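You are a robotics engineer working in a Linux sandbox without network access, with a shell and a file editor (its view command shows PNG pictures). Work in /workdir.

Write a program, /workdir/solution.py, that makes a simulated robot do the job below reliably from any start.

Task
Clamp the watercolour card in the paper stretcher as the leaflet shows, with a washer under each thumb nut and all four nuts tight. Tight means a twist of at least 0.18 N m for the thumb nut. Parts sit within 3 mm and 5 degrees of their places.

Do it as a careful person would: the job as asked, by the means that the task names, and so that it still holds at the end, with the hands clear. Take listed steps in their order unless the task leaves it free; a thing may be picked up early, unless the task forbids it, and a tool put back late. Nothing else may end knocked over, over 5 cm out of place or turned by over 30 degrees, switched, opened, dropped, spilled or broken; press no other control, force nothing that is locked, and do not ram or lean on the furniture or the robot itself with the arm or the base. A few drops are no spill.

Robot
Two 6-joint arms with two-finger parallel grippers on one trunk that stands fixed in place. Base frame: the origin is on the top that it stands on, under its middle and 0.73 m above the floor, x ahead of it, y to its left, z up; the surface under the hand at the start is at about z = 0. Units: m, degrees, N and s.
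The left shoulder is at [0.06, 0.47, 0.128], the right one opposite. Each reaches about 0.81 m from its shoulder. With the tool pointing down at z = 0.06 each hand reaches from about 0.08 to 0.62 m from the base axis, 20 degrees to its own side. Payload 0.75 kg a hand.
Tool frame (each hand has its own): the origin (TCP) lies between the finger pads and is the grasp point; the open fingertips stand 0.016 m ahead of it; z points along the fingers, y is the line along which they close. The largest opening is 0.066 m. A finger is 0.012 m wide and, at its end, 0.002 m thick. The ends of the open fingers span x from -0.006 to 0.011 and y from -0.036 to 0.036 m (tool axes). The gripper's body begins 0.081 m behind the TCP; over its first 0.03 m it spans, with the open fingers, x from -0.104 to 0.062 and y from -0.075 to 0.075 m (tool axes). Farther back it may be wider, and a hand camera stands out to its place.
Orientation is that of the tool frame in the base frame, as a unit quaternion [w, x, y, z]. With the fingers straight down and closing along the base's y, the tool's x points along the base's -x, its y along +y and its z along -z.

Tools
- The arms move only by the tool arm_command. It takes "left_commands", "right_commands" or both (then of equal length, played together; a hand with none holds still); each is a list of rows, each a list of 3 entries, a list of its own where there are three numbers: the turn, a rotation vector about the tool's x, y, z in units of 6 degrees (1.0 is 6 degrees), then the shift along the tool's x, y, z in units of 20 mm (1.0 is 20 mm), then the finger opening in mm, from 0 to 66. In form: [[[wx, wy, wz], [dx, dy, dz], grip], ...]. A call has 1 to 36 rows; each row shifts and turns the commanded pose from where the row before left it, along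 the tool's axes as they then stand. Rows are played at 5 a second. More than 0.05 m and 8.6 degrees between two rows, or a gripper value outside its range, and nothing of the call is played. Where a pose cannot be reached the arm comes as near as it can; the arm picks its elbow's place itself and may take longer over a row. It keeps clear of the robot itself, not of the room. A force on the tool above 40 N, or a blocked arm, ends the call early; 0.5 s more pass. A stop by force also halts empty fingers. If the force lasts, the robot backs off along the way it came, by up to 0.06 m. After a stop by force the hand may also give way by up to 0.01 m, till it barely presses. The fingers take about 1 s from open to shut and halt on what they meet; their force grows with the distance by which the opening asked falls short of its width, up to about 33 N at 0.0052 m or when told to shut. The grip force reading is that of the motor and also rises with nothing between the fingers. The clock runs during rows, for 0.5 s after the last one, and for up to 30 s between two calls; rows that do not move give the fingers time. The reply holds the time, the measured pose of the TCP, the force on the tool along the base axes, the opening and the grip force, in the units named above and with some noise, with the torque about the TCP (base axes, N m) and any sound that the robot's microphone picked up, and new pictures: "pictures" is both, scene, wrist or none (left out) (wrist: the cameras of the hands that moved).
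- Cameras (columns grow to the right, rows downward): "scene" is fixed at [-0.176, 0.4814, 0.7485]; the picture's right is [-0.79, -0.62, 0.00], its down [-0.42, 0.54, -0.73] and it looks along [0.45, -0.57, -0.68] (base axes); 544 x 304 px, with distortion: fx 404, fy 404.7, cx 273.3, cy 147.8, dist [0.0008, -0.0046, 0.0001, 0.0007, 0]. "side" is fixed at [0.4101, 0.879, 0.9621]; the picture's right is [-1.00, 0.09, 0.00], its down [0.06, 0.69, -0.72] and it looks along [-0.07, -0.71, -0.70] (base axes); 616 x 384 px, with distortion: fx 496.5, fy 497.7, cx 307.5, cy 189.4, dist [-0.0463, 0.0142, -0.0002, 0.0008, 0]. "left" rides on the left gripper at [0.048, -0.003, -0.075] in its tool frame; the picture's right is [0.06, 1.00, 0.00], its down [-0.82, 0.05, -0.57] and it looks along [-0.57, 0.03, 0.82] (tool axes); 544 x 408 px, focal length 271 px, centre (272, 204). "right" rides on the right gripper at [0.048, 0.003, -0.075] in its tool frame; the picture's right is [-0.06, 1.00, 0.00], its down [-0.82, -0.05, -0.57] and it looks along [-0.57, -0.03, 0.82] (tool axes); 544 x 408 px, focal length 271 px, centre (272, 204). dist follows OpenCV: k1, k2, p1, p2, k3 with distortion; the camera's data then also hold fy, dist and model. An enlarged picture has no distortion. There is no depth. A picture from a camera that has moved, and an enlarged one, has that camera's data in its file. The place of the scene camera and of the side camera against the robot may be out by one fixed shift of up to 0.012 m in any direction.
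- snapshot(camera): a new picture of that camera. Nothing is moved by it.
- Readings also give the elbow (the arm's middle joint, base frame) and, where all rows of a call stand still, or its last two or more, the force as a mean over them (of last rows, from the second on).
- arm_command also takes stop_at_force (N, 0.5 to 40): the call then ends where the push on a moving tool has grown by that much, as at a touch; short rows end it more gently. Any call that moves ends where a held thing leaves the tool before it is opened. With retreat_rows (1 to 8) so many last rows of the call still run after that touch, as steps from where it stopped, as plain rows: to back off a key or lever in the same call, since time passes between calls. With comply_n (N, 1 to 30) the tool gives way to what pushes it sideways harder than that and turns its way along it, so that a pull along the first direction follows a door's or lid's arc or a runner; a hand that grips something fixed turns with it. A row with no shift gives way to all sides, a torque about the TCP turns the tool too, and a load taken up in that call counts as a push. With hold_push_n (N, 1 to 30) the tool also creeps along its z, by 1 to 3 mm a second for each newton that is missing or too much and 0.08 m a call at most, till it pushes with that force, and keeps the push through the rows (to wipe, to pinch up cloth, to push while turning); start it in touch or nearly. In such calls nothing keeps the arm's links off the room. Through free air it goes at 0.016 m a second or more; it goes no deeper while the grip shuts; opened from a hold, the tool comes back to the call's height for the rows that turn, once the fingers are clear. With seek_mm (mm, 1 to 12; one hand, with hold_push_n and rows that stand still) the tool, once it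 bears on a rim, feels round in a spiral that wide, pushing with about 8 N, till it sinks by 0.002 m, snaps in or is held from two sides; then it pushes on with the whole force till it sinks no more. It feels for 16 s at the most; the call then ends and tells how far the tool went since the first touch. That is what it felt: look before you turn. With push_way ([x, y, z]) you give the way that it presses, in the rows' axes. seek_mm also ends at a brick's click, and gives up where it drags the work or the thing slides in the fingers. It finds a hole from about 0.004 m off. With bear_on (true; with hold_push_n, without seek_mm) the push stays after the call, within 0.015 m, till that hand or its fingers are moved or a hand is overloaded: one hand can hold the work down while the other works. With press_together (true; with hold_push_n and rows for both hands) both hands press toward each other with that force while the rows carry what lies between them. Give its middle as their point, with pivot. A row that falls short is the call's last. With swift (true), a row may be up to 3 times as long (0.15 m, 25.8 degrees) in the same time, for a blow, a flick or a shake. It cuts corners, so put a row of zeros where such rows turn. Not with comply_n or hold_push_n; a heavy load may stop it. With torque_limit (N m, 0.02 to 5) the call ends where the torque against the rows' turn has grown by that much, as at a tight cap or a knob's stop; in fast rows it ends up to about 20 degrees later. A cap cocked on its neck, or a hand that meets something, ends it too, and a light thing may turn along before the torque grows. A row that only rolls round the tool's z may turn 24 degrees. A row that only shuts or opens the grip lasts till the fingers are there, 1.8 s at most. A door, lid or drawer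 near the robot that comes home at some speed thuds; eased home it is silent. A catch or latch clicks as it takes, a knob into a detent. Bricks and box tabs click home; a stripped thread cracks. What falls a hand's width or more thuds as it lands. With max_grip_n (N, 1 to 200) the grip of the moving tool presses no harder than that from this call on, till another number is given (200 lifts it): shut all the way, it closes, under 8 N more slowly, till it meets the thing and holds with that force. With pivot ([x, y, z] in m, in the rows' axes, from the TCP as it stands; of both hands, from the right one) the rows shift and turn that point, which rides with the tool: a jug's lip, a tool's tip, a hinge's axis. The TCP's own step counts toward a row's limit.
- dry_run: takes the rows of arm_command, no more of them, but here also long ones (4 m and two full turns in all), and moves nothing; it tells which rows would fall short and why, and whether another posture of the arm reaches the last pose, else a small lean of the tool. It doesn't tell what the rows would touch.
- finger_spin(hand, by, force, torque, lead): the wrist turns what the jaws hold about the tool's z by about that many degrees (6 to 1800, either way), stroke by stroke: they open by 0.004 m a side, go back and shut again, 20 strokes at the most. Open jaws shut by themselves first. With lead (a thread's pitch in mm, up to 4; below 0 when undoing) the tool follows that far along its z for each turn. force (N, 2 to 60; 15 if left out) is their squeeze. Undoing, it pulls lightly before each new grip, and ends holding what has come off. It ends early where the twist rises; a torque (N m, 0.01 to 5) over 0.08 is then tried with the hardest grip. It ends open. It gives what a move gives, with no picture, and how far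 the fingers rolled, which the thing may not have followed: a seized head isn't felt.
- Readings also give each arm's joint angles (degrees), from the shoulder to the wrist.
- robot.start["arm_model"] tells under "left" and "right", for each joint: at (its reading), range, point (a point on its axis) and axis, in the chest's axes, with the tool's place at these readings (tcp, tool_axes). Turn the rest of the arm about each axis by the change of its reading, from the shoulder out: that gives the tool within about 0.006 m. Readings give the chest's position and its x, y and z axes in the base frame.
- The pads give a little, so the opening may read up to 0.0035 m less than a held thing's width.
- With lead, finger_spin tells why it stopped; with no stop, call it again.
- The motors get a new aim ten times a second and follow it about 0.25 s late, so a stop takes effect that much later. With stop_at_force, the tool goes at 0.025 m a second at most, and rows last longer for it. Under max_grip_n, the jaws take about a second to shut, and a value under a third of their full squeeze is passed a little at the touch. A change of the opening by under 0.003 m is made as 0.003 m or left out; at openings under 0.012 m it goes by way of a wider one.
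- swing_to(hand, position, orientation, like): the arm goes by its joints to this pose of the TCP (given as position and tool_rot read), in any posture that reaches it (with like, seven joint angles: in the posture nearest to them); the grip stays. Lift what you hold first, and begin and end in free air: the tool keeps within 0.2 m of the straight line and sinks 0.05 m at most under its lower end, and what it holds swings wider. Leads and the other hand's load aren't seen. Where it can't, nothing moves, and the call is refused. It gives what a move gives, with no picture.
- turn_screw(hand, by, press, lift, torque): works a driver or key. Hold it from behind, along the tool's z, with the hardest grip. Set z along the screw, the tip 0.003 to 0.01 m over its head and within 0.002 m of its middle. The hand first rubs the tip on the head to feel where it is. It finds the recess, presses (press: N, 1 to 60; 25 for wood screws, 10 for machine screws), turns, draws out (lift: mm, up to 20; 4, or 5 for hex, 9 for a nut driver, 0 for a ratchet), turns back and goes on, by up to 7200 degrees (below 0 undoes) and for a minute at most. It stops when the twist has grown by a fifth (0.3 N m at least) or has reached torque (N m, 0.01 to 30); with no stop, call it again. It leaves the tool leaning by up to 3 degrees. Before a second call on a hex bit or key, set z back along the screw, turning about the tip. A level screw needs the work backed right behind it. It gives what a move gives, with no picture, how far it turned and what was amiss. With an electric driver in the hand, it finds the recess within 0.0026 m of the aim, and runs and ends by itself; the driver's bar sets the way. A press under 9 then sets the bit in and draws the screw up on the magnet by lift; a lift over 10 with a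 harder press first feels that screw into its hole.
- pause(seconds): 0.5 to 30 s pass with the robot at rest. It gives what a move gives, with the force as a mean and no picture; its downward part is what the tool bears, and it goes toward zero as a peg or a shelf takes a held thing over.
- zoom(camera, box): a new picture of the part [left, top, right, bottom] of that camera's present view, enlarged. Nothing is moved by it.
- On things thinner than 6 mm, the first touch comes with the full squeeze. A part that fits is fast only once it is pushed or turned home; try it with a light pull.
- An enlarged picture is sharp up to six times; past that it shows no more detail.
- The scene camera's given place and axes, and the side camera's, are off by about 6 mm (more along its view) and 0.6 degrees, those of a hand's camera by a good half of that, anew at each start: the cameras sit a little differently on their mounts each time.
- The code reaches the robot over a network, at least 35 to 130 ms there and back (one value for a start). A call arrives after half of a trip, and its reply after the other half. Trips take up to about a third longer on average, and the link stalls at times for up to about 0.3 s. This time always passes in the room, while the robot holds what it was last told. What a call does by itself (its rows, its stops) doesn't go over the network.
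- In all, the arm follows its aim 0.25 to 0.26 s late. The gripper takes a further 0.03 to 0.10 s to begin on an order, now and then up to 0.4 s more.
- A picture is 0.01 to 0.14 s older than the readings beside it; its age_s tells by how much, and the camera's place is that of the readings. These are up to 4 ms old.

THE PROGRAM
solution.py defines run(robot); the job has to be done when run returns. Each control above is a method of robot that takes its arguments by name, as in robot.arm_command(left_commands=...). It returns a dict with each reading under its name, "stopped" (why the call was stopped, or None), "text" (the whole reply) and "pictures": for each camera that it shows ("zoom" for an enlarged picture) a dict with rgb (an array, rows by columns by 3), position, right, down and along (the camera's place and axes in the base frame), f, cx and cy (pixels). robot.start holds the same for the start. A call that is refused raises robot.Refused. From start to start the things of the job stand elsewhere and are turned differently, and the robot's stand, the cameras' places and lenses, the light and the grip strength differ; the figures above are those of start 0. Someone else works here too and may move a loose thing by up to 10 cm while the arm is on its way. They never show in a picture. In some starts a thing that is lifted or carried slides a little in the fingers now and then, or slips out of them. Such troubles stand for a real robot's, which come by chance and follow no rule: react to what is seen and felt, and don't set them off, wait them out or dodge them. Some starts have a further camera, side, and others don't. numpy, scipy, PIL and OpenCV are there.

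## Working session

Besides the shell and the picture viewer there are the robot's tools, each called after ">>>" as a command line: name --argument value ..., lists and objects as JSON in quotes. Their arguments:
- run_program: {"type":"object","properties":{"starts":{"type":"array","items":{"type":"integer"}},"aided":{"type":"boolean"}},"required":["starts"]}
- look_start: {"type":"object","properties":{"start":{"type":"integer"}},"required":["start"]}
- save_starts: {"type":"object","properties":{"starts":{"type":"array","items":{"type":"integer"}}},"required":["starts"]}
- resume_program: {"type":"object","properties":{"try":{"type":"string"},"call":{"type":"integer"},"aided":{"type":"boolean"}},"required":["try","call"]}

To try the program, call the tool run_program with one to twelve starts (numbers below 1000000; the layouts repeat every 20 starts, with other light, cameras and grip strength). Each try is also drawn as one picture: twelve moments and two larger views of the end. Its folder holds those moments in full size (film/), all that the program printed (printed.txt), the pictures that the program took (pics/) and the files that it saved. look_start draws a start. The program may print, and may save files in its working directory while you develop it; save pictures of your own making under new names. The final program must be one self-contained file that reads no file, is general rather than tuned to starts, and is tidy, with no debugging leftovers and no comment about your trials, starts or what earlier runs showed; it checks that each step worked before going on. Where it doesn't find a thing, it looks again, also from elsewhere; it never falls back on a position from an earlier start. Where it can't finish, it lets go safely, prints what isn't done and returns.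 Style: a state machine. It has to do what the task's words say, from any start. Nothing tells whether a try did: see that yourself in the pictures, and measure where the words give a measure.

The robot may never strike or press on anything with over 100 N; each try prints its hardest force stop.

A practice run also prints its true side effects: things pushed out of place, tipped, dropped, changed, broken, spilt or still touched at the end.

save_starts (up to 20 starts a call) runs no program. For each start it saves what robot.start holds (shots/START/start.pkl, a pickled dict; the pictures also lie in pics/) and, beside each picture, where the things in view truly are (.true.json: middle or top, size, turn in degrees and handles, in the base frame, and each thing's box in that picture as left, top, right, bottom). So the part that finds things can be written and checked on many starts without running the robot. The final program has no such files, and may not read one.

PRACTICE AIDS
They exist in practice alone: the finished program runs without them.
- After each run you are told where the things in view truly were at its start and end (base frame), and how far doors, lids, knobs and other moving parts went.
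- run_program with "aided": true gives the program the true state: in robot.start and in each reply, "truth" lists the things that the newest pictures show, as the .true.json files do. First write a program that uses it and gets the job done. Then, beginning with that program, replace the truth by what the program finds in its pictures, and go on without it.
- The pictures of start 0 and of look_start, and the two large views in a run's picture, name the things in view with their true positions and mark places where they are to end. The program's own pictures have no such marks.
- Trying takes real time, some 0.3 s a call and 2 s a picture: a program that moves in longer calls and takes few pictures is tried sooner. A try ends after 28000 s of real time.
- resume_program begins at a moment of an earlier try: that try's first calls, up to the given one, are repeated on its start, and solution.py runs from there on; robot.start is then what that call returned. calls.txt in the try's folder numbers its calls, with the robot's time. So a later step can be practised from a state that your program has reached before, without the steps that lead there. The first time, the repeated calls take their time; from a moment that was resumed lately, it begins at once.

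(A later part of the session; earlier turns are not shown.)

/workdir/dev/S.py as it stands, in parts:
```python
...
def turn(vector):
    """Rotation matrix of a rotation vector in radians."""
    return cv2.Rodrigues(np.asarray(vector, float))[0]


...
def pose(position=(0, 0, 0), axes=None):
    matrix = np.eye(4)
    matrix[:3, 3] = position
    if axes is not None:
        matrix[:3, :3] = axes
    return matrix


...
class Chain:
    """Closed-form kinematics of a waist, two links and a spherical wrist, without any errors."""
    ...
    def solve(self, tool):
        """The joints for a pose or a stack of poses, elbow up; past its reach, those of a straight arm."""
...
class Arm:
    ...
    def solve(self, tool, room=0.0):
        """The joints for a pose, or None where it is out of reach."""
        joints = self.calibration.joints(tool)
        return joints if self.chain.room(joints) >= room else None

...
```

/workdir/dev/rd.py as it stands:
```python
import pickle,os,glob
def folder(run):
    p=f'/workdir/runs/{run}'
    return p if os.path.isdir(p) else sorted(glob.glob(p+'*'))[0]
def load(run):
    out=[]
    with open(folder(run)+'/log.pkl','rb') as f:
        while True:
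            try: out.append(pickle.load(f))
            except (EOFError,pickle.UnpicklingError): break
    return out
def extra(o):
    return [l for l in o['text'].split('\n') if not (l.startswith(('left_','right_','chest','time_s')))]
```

```bash
cd /workdir; sed -n 128,134p runs/025_start9/out.txt | cut -c1-200;  sed -n 885,950p runs/025_start9/out.txt | cut -c1-200; sed -n 284,326p runs/025_start4/out.txt | cut -c1-200; cat dev/t_cmd.py
```

```text
   shut gap 25.4
   grip long bar 0.95 0.94 0.87 [-0.38 -0.26  0.13  0.27  0.12  2.69] gap 25.4
   lifted TRUE err [-1.1 -1.1  0.5] dyaw -0.0 tilt 1/0 [0.359, -0.351, 0.047] #134
[134 t=336 r=290 c=51] SEAT 
TROUBLE the right arm was stopped on its way
[135 t=339 r=292 c=51] RECOVER 
[136 t=340 r=292 c=51] CHOOSE 
[803 t=1614 r=1213 c=140] VERIFY 
   base 0.73 0.69 384 [ 0.    0.   -0.26 -0.74  1.71  0.21]
   seated? 0.87 0.85 2 [-0.23 -0.02  0.    0.26  0.58  0.53]     TRUE err [-0.5  0.4  0.5]  tilt 0/0 [0.277, 0.007, 0.064] #805
[805 t=1620 r=1216 c=141] CHOOSE 
[805 t=1620 r=1216 c=141] INSPECT thumb nut [177. -50.  12.]
   inspect thumb nut [177.89 -48.98  12.47] tilt 91 0.82 [0.9  0.74]
[808 t=1639 r=1225 c=144] PLAN 
   move right cost 56 seat None pitch 105 [5.35 0.   7.85] [274.79  55.59  26.12]
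[808 t=1639 r=1232 c=151] TAKE 
TROUBLE there is no free way for the right arm
[808 t=1639 r=1233 c=151] RECOVER 
[809 t=1650 r=1235 c=151] CHOOSE 
[809 t=1650 r=1235 c=151] INSPECT thumb nut [239. 164.  21.]
   inspect thumb nut [238.28 165.78  21.82] tilt 1 0.89 [0.89 0.9 ]
[812 t=1666 r=1243 c=154] PLAN 
   move left cost 12 seat 3 pitch 10 [ 1.78  0.   10.96] [431.49   7.58  69.98]
[812 t=1666 r=1243 c=154] TAKE 
   check thumb nut 0.89 0.80 [ 0.04 -0.11 -0.    0.15 -0.28 -0.69]     TRUE err [-0.5  0.4  1.1]  tilt 0/0 [0.246, 0.163, 0.02] #813
   check thumb nut 0.90 0.82 [ 0.05 -0.1  -0.    0.12 -0.07 -0.19]     TRUE err [-0.3  0.3  0.9]  tilt 0/0 [0.246, 0.163, 0.02] #814
   at grasp [-0.05 -0.03 -0.1  -0.26 -0.07  0.6 ] [-1.3 -1.6  2.1]
   check thumb nut 0.91 0.82 [ 0.14 -0.11 -0.    0.09 -0.15 -0.51]     TRUE err [-0.3  0.2  0.4]  tilt 0/0 [0.246, 0.163, 0.02] #815
   shut gap 23.1
   grip thumb nut 0.95 0.94 0.86 [-0.62  0.25  0.11 -0.16 -0.04  0.03] gap 23.1
   lifted TRUE err [ 0.2 -0.3  0.1]  tilt 1/0 [0.245, 0.165, 0.05] #817
[817 t=1678 r=1249 c=154] SEAT 
   grip thumb nut 0.88 0.89 0.75 [ 0.22  0.23 -0.16  0.24 -0.07 -0.26] gap 23.1
   base 0.65 0.62 107 [-0.    0.   -0.03  0.82 -0.59 -0.01]
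   dab 0 [0. 0. 0. 0. 0. 0.]
   over [-0.14  0.28  0.11 -0.29  0.    0.91] [-0.2 -2.   1.3]
   grip thumb nut 0.85 0.86 0.62 [-0.4   0.28  0.18  0.    0.04 -0.01] gap 23.1
   lower [ 0.46  0.08 -0.07 -0.58 -0.07 -2.69] [ 4.9 -7.   6.7]     TRUE err [-0.5 -0.2  0.8]  tilt 0/0 [0.441, 0.007, 0.07] #820
   grip thumb nut 0.85 0.86 0.62 [-0.24  0.15  0.15 -0.02  0.05  0.01] gap 23.1
   lower [ 0.25  0.08 -0.07 -0.53  0.01  0.31] [ 0.1 -0.8  7. ]     TRUE err [-0.4 -0.1  0.8]  tilt 0/0 [0.441, 0.007, 0.07] #821
   grip thumb nut 0.85 0.86 0.62 [-0.31  0.29  0.15  0.02  0.04 -0.04] gap 23.1
   lower [ 0.4   0.12 -0.07 -0.55 -0.08  0.76] [ 1.6 -3.   8. ]     TRUE err [-0.5 -0.2  0.7]  tilt 0/0 [0.441, 0.007, 0.07] #822
[824 t=1691 r=1260 c=155] VERIFY 
   base 0.72 0.47 758 [ 0.   -0.   -0.   -0.73 -0.39 -0.01]
   seated? 0.84 0.77 2 [ 0.38 -0.46  0.    0.49  0.41  6.91]     TRUE err [-0.1 -0.1  0.9]  tilt 1/0 [0.441, 0.007, 0.07] #826
[826 t=1696 r=1263 c=155] TIGHTEN 
   stance left cost 24 lean 7
      nut 0.83 [ 0.19  0.77 42.71]     TRUE err [-0.3  0.   0.9]  tilt 1/0 [0.441, 0.007, 0.07] #827
      nut 0.81 [-0.51  0.88 11.17]     TRUE err [-0.5 -0.1  0.8]  tilt 1/0 [0.441, 0.007, 0.07] #828
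      centred [-0.51  0.88 11.17] [ 2.4 -1.8  1.3] 828
      nut 0.88 [ 1.95 -2.34  5.91]     TRUE err [-1.3  0.2  0.6]  tilt 0/0 [0.441, 0.007, 0.07] #829
      centred [ 0.15  0.06 11.29] [-0.7 -0.3  0.7] 832
   stroke  gap 23.5 [  9.3 -11.4   3.3] 0.14 0.06     TRUE err [0.7 0.6 8.6]  tilt 172/0 [0.44, 0.007, 0.069] #835
      nut 0.88 [1.01 1.33 4.73]     TRUE err [-0.6 -0.2  0.7]  tilt 1/0 [0.44, 0.007, 0.069] #836
      centred [1.21 2.22 7.19] [-6.1  7.3 -1.7] 837
      nut 0.89 [ 0.87 -0.87  9.29]     TRUE err [-0.6  0.3  1. ]  tilt 1/0 [0.44, 0.007, 0.069] #838
      centred [ 0.87 -0.87  9.29] [-6.7  8.5 -2.2] 838
   stroke  gap 21.5 [ 3.3 -4.7 -3.3] 0.12 0.07     TRUE err [-6.6  2.5  2.6]  tilt 173/1 [0.446, 0.007, 0.071] #841
      nut 0.85 [8.42 4.57 4.26]     TRUE err [-0.9 -0.4  0.8]  tilt 1/0 [0.448, 0.006, 0.069] #842
      centred [-0.04 -0.23 13.38] [-8.2  9.3 -2.3] 843
      nut 0.89 [-1.26  1.07 10.58]     TRUE err [-0.4  0.   1. ]  tilt 1/0 [0.448, 0.006, 0.069] #844
      centred [ 1.98 -0.55 10.86] [-8.   9.4 -1.9] 846
   stroke  gap 21.5 [-4.5  4.2 -5.3] 0.07 0.10     TRUE err [-2.8  1.7  2.6]  tilt 174/1 [0.445, 0.007, 0.072] #849
      nut 0.86 [3.34 6.8  2.98]     TRUE err [-0.8 -0.6  0.1]  tilt 1/0 [0.449, 0.005, 0.069] #850
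      centred [-1.09  2.87  8.29] [11.2 -9.5 -4.2] 853
      nut 0.89 [19.22 31.88 14.74]     TRUE err [-0.4  0.2  0.8]  tilt 1/0 [0.443, 0.004, 0.068] #854
      centred [17.28 32.44 15.38] [14.2 -0.9 13.4] 860
TROUBLE the fingers missed a thumb nut
[862 t=1774 r=1355 c=157] RECOVER 
TROUBLE the left arm was stopped: stopped in row 2 (left hand): the arm was blocked (hand on something outside); the commanded pose is now the measured one
[864 t=1776 r=1358 c=157] RECOVER 
TROUBLE the left arm cannot reach that far
[865 t=1777 r=1360 c=157] RECOVER 
[297 t=578 r=450 c=62] RECOVER 
   grip long bar 0.91 0.85 0.54 [ 0.16  0.65 -0.06  2.79  0.12 -0.6 ] gap 25.3
   put down TRUE err [ 2.4 -0.7  0.7] dyaw -0.2 tilt 0/0 [0.342, -0.337, 0.021] #301
[303 t=590 r=460 c=63] CHOOSE 
[303 t=590 r=460 c=63] INSPECT long bar [ 227. -125.   20.]
   inspect long bar [ 238.15 -123.27   22.08] tilt 2 0.51 [0.53 0.51]
   inspect long bar [ 237.76 -181.29   20.76] tilt 1 0.94 [0.93 0.97]
[307 t=610 r=473 c=66] PLAN 
TROUBLE neither hand can get at the long bar
[307 t=610 r=477 c=69] RECOVER 
[307 t=610 r=477 c=69] CHOOSE 
[307 t=610 r=477 c=69] INSPECT long bar [ 346. -339.   22.]
   inspect long bar [ 343.01 -338.29   20.75] tilt 1 0.96 [0.97 0.97]
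[309 t=623 r=483 c=69] PLAN 
   move right cost 8 seat 1 pitch 0 [24.09  0.   10.5 ] [ 280.89 -158.56   44.26]
[309 t=623 r=483 c=70] TAKE 
   check long bar 0.97 0.95 [ 0.03 -0.4  -0.    0.48 -0.71 -0.39]     TRUE err [-0.6 -0.9  0.4] dyaw -0.0 tilt 0/0 [0.342, -0.337, 0.02] #310
   check long bar 0.95 0.93 [-0.01 -0.41  0.03  0.5  -0.15 -0.2 ]     TRUE err [-0.1 -1.1  0.2] dyaw 0.0 tilt 0/0 [0.342, -0.337, 0.02] #311
   at grasp [-0.05  0.16 -0.14  0.68  0.02 -0.47] [0.6 0.5 2. ]
   check long bar 0.94 0.88 [ 0.01 -0.35 -0.01  0.41  0.15 -0.13]     TRUE err [ 0.3 -0.9  0. ] dyaw -0.0 tilt 0/0 [0.342, -0.337, 0.02] #312
   shut gap 25.3
   grip long bar 0.93 0.89 0.75 [-0.17 -0.37  0.42 -1.15  0.37 -0.22] gap 25.3
   lifted TRUE err [ 0.8 -1.1 -0.3] dyaw 0.1 tilt 0/0 [0.341, -0.338, 0.049] #314
[314 t=633 r=490 c=70] SEAT 
   grip long bar 0.94 0.93 0.78 [-0.24  0.37 -0.07 -0.15 -0.08 -0.73] gap 25.3
   base 0.00 0.00 4 [0. 0. 0. 0. 0. 0.]
   dab 0 [0. 0. 0. 0. 0. 0.]
   over [-0.02 -0.02  0.26 -0.21 -0.01 -0.15] [ 1.6  1.3 -3.2]
   grip long bar 0.95 0.92 0.77 [ 0.09  0.07 -0.03 -0.28 -0.05  0.11] gap 25.3
   lower [ 0.29 -0.32  0.25  0.74  1.85  1.65] [1.  1.2 2.6]     TRUE err [1.3 2.  0.4] dyaw 0.2 tilt 0/1 [0.277, -0.158, 0.075] #322
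   grip long bar 0.96 0.94 0.81 [-0.11  0.28  0.02 -0.63  0.02 -0.11] gap 25.3
   lower [ 0.03 -0.08 -0.02  0.7   1.61  1.08] [1.2 2.  1.9]     TRUE err [1.3 2.7 0.8] dyaw -0.1 tilt 0/1 [0.277, -0.159, 0.071] #323
   grip long bar 0.94 0.90 0.74 [ 0.36 -0.36 -0.03  0.81  0.02  0.3 ] gap 25.3
   lower [ 0.57 -0.75 -0.04  0.65  0.31  0.83] [2.3 2.2 2.9]     TRUE err [1.2 1.4 0.1] dyaw -0.1 tilt 1/1 [0.277, -0.159, 0.045] #324
[326 t=653 r=506 c=71] VERIFY 
   base 0.46 0.13 88 [ 0.   -0.    0.    0.62  0.73 -0.01]
   seated? 0.84 0.72 2 [-0.04 -1.19  0.27 -0.37 -0.14  0.19]     TRUE err [0.2 1.  0.5] dyaw 0.2 tilt 1/0 [0.277, -0.159, 0.044] #328
[328 t=659 r=510 c=72] CHOOSE 
[328 t=659 r=510 c=72] INSPECT long bar [ 238. -181.   21.]
   inspect long bar [ 237.34 -182.16   20.18] tilt 2 0.89 [0.93 0.93]
[330 t=670 r=517 c=73] PLAN 
TROUBLE neither hand can get at the long bar
[330 t=670 r=522 c=76] RECOVER 
"""t_cmd.py run n0 a b: joints and poses per call"""
import sys; sys.path.insert(0,'/workdir/dev')
from rd import load
from dbg import *
run,n0,a,b=sys.argv[1],int(sys.argv[2]),int(sys.argv[3]),int(sys.argv[4])
L=load(run)
for i in range(a,b+1):
    name,k,o=L[i-n0]
    h='left' if 'left_commands' in k or k.get('hand')=='left' else 'right'
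    rows=k.get(h+'_commands');s=''
    if rows: s='%2d rot %s sh %s g %.0f'%(len(rows),(6*np.sum([r[0] for r in rows],0)).round(1),(20*np.sum([r[1] for r in rows],0)).round(1),rows[-1][2])
    print(i,h[0],name[:5],s,'| p',(1000*np.array(o[h+'_position'])).round(1),'q',np.array(o[h+'_joint angles'])[[0,1,3,4,5,6]],'gap %.1f'%(1000*o[h+'_finger_gap']),'F',o[h+'_force'],(o['stopped'] or '')[:50],[l[:150] for l in extra(o) if 'reach' in l or 'short' in l])
```

```bash
cd /workdir/dev; python3 t_cmd.py 025_start9 0 133 136 | cut -c1-260; python3 t_cmd.py 025_start9 0 826 856 | cut -c1-210
```

```text
133 r arm_c  2 rot [0. 0. 0.] sh [0. 0. 0.] g 0 | p [ 365.2 -353.2   28.9] q [ 22.6   7.2 122.   -3.5  51.6  20.5] gap 25.4 F [1.9, 0.4, 5.9]  []
134 r arm_c  4 rot [-0.3 -1.6  0.3] sh [ -6.3  -0.1 -41.3] g 0 | p [ 364.5 -353.1   59.6] q [ 22.6   3.6 119.7  -3.2  57.7  20.2] gap 25.4 F [-0.3, 0.1, -5.6]  []
135 r arm_c 22 rot [  2.3  -1.  -89.1] sh [-228.7   99.9  -51.3] g 0 | p [ 380.1 -323.4  110.5] q [ 26.3   3.5 108.8  -3.2  68.8   9. ] gap 0.0 F [-0.7, 1.1, 0.7] stopped in row 5 (right hand): the held thing left []
136 r swing  | p [ 379.4 -323.5  110.6] q [ 26.3   3.5 108.8  -3.1  69.    9. ] gap 0.0 F [-3.0, -0.7, -2.8]  []
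826 l arm_c 15 rot [ 27.1 -11.2  76. ] sh [15.4 23.8  9.2] g 66 | p [454.9  27.1 126.1] q [ 37.7  48.3  39.9  33.   85.8 -80.5] gap 66.0 F [-8.3, 5.0, -1.3]  []
827 l arm_c 16 rot [-20.4  19.7 -67.3] sh [-35.8 -27.5  27.5] g 37 | p [436.3   7.3 111.9] q [51.3 51.  31.6 -1.1 89.3  2. ] gap 37.1 F [-8.1, 10.2, -1.5]  []
828 l arm_c  5 rot [-0.1  0.9  0.1] sh [ 4.  -0.1 35.1] g 37 | p [438.    4.9  80.3] q [51.3 51.1 37.4 -1.1 83.3  2. ] gap 37.1 F [2.4, -1.8, 1.3]  []
829 l arm_c  9 rot [  -0.   -0. -143.] sh [0. 0. 0.] g 37 | p [437.3   5.5  74.7] q [ 51.3  51.7  37.2  -1.2  83.6 145. ] gap 37.1 F [-0.9, 2.6, -0.9]  []
830 l arm_c  2 rot [0.9 1.4 0.1] sh [ -0.9  -6.7 -16.3] g 37 | p [437.3   5.8  76.6] q [ 51.3  51.5  37.2  -1.2  83.7 144.9] gap 37.1 F [0.5, -0.7, -2.0]  []
831 l arm_c  2 rot [ 0.1  0.3 -0. ] sh [ 0.3 -1.2 -1.5] g 37 | p [438.8   4.9  83.7] q [ 51.2  51.5  36.   -1.2  84.4 144.9] gap 37.1 F [-3.3, 3.6, -2.9]  []
832 l arm_c  2 rot [-1.2 -1.5  0. ] sh [-4.7  3.4 18.5] g 37 | p [439.4   4.8  80.4] q [ 51.   51.5  36.6  -0.8  83.6 144.7] gap 37.1 F [-0.7, -0.3, 0.7]  []
833 l arm_c  1 rot [ 0.6  0.9 -0.1] sh [ 3.7  0.6 -6.6] g 37 | p [440.    5.6  78.8] q [ 51.   51.5  36.9  -0.9  83.4 144.7] gap 37.1 F [-3.4, 4.1, -0.8]  []
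834 l arm_c  2 rot [0. 0. 0.] sh [0. 0. 0.] g 0 | p [439.2   4.5  77.1] q [ 51.1  51.6  37.1  -0.9  83.1 144.7] gap 23.4 F [1.7, -2.6, 0.5]  []
835 l arm_c 26 rot [ -0.  -0. 290.] sh [0. 0. 0.] g 0 | p [439.8   4.2  76.2] q [  51.    51.    38.4   -0.8   81.9 -144.7] gap 23.5 F [9.3, -11.4, 3.3]  []
836 l arm_c  2 rot [0. 0. 0.] sh [0. 0. 0.] g 37 | p [439.1   5.9  72.8] q [  51.    51.    39.1   -0.9   81.7 -144.9] gap 37.4 F [6.8, -9.2, 1.2]  []
837 l arm_c  2 rot [ 0.4 -0.2 -0.4] sh [-1.8  2.7  3.1] g 37 | p [439.    7.1  74.9] q [  51.1   51.    38.7   -1.2   82.3 -144.9] gap 37.4 F [-6.1, 7.3, -1.7]  []
838 l arm_c 16 rot [  -0.    -0.  -289.7] sh [0. 0. 0.] g 37 | p [438.4   5.2  77.7] q [ 51.2  51.5  37.1  -1.1  83.4 144.9] gap 37.4 F [-6.7, 8.5, -2.2]  []
839 l arm_c  1 rot [0.2 0.2 0.1] sh [-1.5 -1.5 -2.5] g 37 | p [438.    5.6  71.6] q [ 51.2  51.5  38.2  -1.1  82.4 144.9] gap 37.4 F [7.7, -10.5, 0.3]  []
840 l arm_c  2 rot [0. 0. 0.] sh [0. 0. 0.] g 0 | p [439.7   7.8  70.8] q [ 51.   51.5  38.3  -1.2  82.6 144.9] gap 23.3 F [6.1, -5.4, -0.5]  []
841 l arm_c 26 rot [  0.  -0. 290.] sh [0. 0. 0.] g 0 | p [438.5   6.1  72.1] q [  51.2   51.5   38.1   -1.2   82.6 -144.6] gap 21.5 F [3.3, -4.7, -3.3]  []
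842 l arm_c  2 rot [0. 0. 0.] sh [0. 0. 0.] g 37 | p [440.8   9.6  71.6] q [  50.8   51.5   38.2   -1.4   82.9 -144.9] gap 37.4 F [-0.6, 2.1, -1.6]  []
843 l arm_c  2 rot [-0.3  0.3 -0.6] sh [10.1 -2.3  1.4] g 37 | p [446.7   3.8  81.4] q [  50.7   52.9   33.8   -1.1   84.4 -145.1] gap 37.4 F [-8.2, 9.3, -2.3]  []
844 l arm_c 16 rot [   0.    -0.  -289.7] sh [0. 0. 0.] g 37 | p [448.    2.1  79.6] q [ 50.6  53.8  32.5  -0.9  84.7 144. ] gap 37.4 F [1.6, -2.9, 0.5]  []
845 l arm_c  2 rot [-0.4 -0.5  0.6] sh [-1.9 -0.5  1.1] g 37 | p [447.8   3.4  78.7] q [ 50.6  53.8  32.6  -0.9  84.9 143.9] gap 37.4 F [4.9, -5.8, 2.4]  []
846 l arm_c  2 rot [-0.1 -0.2 -0. ] sh [-0.6  0.3 -0.5] g 37 | p [446.6   5.2  79. ] q [ 50.6  53.8  32.5  -0.9  85.6 143.9] gap 37.4 F [-8.0, 9.4, -1.9]  []
847 l arm_c  1 rot [ 0.3  0.3 -0. ] sh [ 1.3  2.2 -2. ] g 37 | p [446.6   5.2  79. ] q [ 50.6  53.8  32.5  -0.9  85.6 143.9] gap 37.4 F [-0.2, -1.6, -0.7]  []
848 l arm_c  2 rot [0. 0. 0.] sh [0. 0. 0.] g 0 | p [447.4   5.8  70.7] q [ 50.5  53.8  34.1  -1.   84.2 143.9] gap 23.3 F [-1.6, 1.2, -0.9]  []
849 l arm_c 26 rot [  0.  -0. 290.] sh [0. 0. 0.] g 0 | p [441.4   5.3  73.1] q [  50.8   53.6   33.8   -0.7   85.4 -145.5] gap 21.5 F [-4.5, 4.2, -5.3]  []
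850 l arm_c  2 rot [0. 0. 0.] sh [0. 0. 0.] g 37 | p [447.7   9.1  69.9] q [  50.3   53.7   34.4   -1.1   84.6 -145.6] gap 36.4 F [4.9, -4.6, -2.0]  []
851 l arm_c  2 rot [-0.2 -0.1 -0.8] sh [0.  5.5 2.9] g 37 | p [448.1   8.5  69.9] q [  50.3   54.2   33.2   -1.2   85.3 -145. ] gap 36.1 F [-4.9, 8.0, -6.2]  []
852 l arm_c  2 rot [-0.4  0.4  0.8] sh [ 1.  3. -4.] g 37 | p [450.4   5.5  72.6] q [  50.3   55.1   31.1   -1.1   85.9 -145.3] gap 36.0 F [2.6, -1.0, -4.4]  []
853 l arm_c  2 rot [-0.8  1.   0.1] sh [  2.    3.4 -15.5] g 37 | p [450.5   4.6  76.1] q [  50.4   55.1   30.5   -1.2   86.3 -145.3] gap 36.1 F [11.2, -9.5, -4.2]  []
854 l arm_c 16 rot [   0.    -0.  -290.4] sh [0. 0. 0.] g 37 | p [471.6  23.4  83.6] q [ 48.   54.8  29.6  -2.1  87.1 144.1] gap 35.9 F [13.8, -2.7, 1.2]  []
855 l arm_c  2 rot [-0.7 -0.7 -1.9] sh [-1.3  7.4  2.8] g 37 | p [470.5  24.7  83.4] q [ 48.   53.4  32.4  -2.1  85.6 146.7] gap 35.4 F [5.7, 3.6, -2.6]  []
856 l arm_c  2 rot [-1.4 -0.6  1.2] sh [ 6.1 17.7 14.7] g 37 | p [470.   24.7  83.3] q [ 48.   53.5  32.3  -2.   85.7 146.9] gap 35.1 F [7.3, 7.7, 5.0]  []
```

```bash
cd /workdir/dev; cat > t_cj.py <<'EOF'
"""t_cj.py run n0 hand a b: commanded joints (rebuilt from rows) minus measured"""
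from off import *
run,n0,h,a,b=sys.argv[1],int(sys.argv[2]),sys.argv[3],int(sys.argv[4]),int(sys.argv[5])
L=load(run);st=L[0][2]
if n0: st=pickle.load(open(pickle.load(open(sorted(glob.glob(folder(run)+'/ck_*.pkl'))[0],'rb'))['start'],'rb'))[2]
ch=Chain(st['arm_model'][h],st['chest position']);T=None;last=None
def rd(o):
    w,x,y,z=o[h+'_tool_rot'];return pose(o[h+'_position'],Rotation.from_quat([x,y,z,w]).as_matrix())
for i,(name,k,o) in enumerate(L[1:],n0+1):
    if name=='swing_to' and k['hand']==h:
        w,x,y,z=k['orientation'];T=pose(k['position'],Rotation.from_quat([x,y,z,w]).as_matrix())
    elif h+'_commands' in k and T is not None:
        for r in k[h+'_commands']: T=T@pose(np.array(r[1])*.02,turn(np.radians(np.array(r[0])*6)))
        if o['stopped']: T=rd(o)
    else: continue
    c=np.degrees(ch.solve(T));q=np.degrees(ch.solve(rd(o)))
    if a<=i<=b: print(i,'n%2d'%len(k.get(h+'_commands',[])),'cmd',c[:5],'cmd-q',(c-q),'dq',(q-last)[:5],'F',o[h+'_force'])
    last=q
EOF
python3 t_cj.py 025_start9 0 left 826 853
```

```text
826 n15 cmd [-37.41  59.01  27.66 -33.7   85.86] cmd-q [ 0.28 -0.48 -1.13 -0.56  0.16  0.57] dq [ 14.39   6.01  -5.63 -37.23   8.89] F [-8.3, 5.0, -1.3]
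827 n16 cmd [-51.49  61.95  18.54   1.25  89.53] cmd-q [-0.28 -0.2  -1.9   0.22  0.33 -0.33] dq [-13.52   2.67  -8.35  34.17   3.51] F [-8.1, 10.2, -1.5]
828 n 5 cmd [-51.45  62.44  24.3    1.29  84.17] cmd-q [-0.21  0.21 -2.07  0.2   1.07 -0.33] dq [-0.03  0.07  5.93  0.06 -6.1 ] F [2.4, -1.8, 1.3]
829 n 9 cmd [-51.45  62.44  24.3    1.29  84.17] cmd-q [-0.16 -0.57 -1.57  0.1   0.52 -0.34] dq [-0.05  0.78 -0.5   0.1   0.55] F [-0.9, 2.6, -0.9]
830 n 2 cmd [-50.87  60.5   24.97   1.13  83.72] cmd-q [ 0.4  -2.42 -0.69 -0.05 -0.22  0.39] dq [ 0.02 -0.08 -0.21 -0.    0.29] F [0.5, -0.7, -2.0]
831 n 2 cmd [-50.76  60.45  24.77   1.03  83.72] cmd-q [ 0.47 -2.43  0.33 -0.23 -0.91  0.35] dq [ 0.03 -0.04 -1.23  0.07  0.69] F [-3.3, 3.6, -2.9]
832 n 2 cmd [-50.7   61.94  25.41   0.91  83.54] cmd-q [ 0.35 -0.82  0.08  0.12 -0.16  0.4 ] dq [ 0.19 -0.13  0.88 -0.45 -0.94] F [-0.7, -0.3, 0.7]
833 n 1 cmd [-50.96  61.17  25.68   0.9   82.97] cmd-q [ 0.04 -1.48 -0.15 -0.   -0.34  0.05] dq [ 0.06 -0.1   0.5   0.11 -0.38] F [-3.4, 4.1, -0.8]
834 n 2 cmd [-50.96  61.17  25.68   0.9   82.97] cmd-q [ 0.16 -1.62 -0.22 -0.01 -0.13  0.02] dq [-0.13  0.13  0.08  0.01 -0.21] F [1.7, -2.6, 0.5]
835 n26 cmd [-50.96  61.17  25.68   0.9   82.97] cmd-q [ 0.09 -1.15 -1.33  0.12  1.    0.59] dq [ 0.07 -0.47  1.11 -0.13 -1.14] F [9.3, -11.4, 3.3]
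836 n 2 cmd [-50.96  61.17  25.68   0.9   82.97] cmd-q [ 0.07 -0.99 -2.25  0.04  1.36  0.46] dq [ 0.02 -0.16  0.92  0.08 -0.35] F [6.8, -9.2, 1.2]
837 n 2 cmd [-51.36  61.88  24.89   1.21  83.41] cmd-q [-0.29 -0.31 -2.54  0.02  1.02 -0.41] dq [-0.05  0.04 -0.49  0.33  0.77] F [-6.1, 7.3, -1.7]
838 n16 cmd [-51.36  61.88  24.89   1.21  83.41] cmd-q [-0.15 -0.85 -0.98  0.08 -0.04 -0.27] dq [-0.14  0.54 -1.56 -0.06  1.07] F [-6.7, 8.5, -2.2]
839 n 1 cmd [-51.15  61.18  25.79   1.18  82.94] cmd-q [ 0.06 -1.6  -1.12  0.07  0.35  0.07] dq [ 0.    0.05  1.04 -0.03 -0.87] F [7.7, -10.5, 0.3]
840 n 2 cmd [-51.15  61.18  25.79   1.18  82.94] cmd-q [-0.14 -1.71 -1.05 -0.11  0.13  0.04] dq [ 0.2   0.1  -0.07  0.18  0.22] F [6.1, -5.4, -0.5]
841 n26 cmd [-51.15  61.18  25.79   1.18  82.94] cmd-q [ 0.01 -1.78 -0.68  0.02 -0.05  0.49] dq [-0.15  0.07 -0.37 -0.13  0.19] F [3.3, -4.7, -3.3]
842 n 2 cmd [-51.15  61.18  25.79   1.18  82.94] cmd-q [-0.3  -1.58 -1.13 -0.19 -0.03  0.19] dq [ 0.31 -0.19  0.45  0.21 -0.03] F [-0.6, 2.1, -1.6]
843 n 2 cmd [-50.34  63.91  20.63   0.91  84.94] cmd-q [ 0.31 -0.32 -1.77 -0.14  0.45  0.34] dq [ 0.19  1.46 -4.52 -0.33  1.53] F [-8.2, 9.3, -2.3]
844 n16 cmd [-50.34  63.91  20.63   0.91  84.94] cmd-q [ 0.28 -1.1  -0.61 -0.03  0.21 -0.24] dq [ 0.03  0.79 -1.16 -0.11  0.24] F [1.6, -2.9, 0.5]
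845 n 2 cmd [-50.16  64.41  19.84   0.81  85.83] cmd-q [ 0.38 -0.6  -1.54 -0.07  0.9   0.43] dq [ 0.08 -0.    0.14 -0.06  0.2 ] F [4.9, -5.8, 2.4]
846 n 2 cmd [-50.16  64.42  19.75   0.81  86.13] cmd-q [ 0.38 -0.54 -1.62 -0.11  0.54  0.34] dq [ 0.01 -0.05 -0.02  0.03  0.66] F [-8.0, 9.4, -1.9]
847 n 1 cmd [-50.43  63.54  21.09   0.91  85.3 ] cmd-q [ 0.11 -1.41 -0.27 -0.   -0.29  0.05] dq [0. 0. 0. 0. 0.] F [-0.2, -1.6, -0.7]
848 n 2 cmd [-50.43  63.54  21.09   0.91  85.3 ] cmd-q [ 0.04 -1.45 -1.78 -0.09  1.13  0.01] dq [ 0.06  0.03  1.51  0.09 -1.42] F [-1.6, 1.2, -0.9]
849 n26 cmd [-50.43  63.54  21.09   0.91  85.3 ] cmd-q [ 0.38 -1.31 -1.5   0.3  -0.17  0.67] dq [-0.34 -0.13 -0.28 -0.4   1.3 ] F [-4.5, 4.2, -5.3]
850 n 2 cmd [-50.43  63.54  21.09   0.91  85.3 ] cmd-q [-0.14 -1.32 -2.12 -0.21  0.74  0.51] dq [ 0.52  0.01  0.63  0.51 -0.91] F [4.9, -4.6, -2.0]
851 n 2 cmd [-50.82  65.31  18.16   0.82  86.43] cmd-q [-0.51 -0.19 -3.81 -0.35  1.1  -0.01] dq [-0.02  0.64 -1.24  0.05  0.77] F [-4.9, 8.0, -6.2]
852 n 2 cmd [-50.97  65.46  17.09   0.72  86.74] cmd-q [-0.66 -0.9  -2.76 -0.4   0.8   0.44] dq [ 0.    0.86 -2.13 -0.04  0.61] F [2.6, -1.0, -4.4]
853 n 2 cmd [-51.11  64.4   16.26   0.62  87.32] cmd-q [-0.73 -2.05 -2.77 -0.57  0.9   0.42] dq [-0.07  0.09 -0.81  0.07  0.48] F [11.2, -9.5, -4.2]
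```

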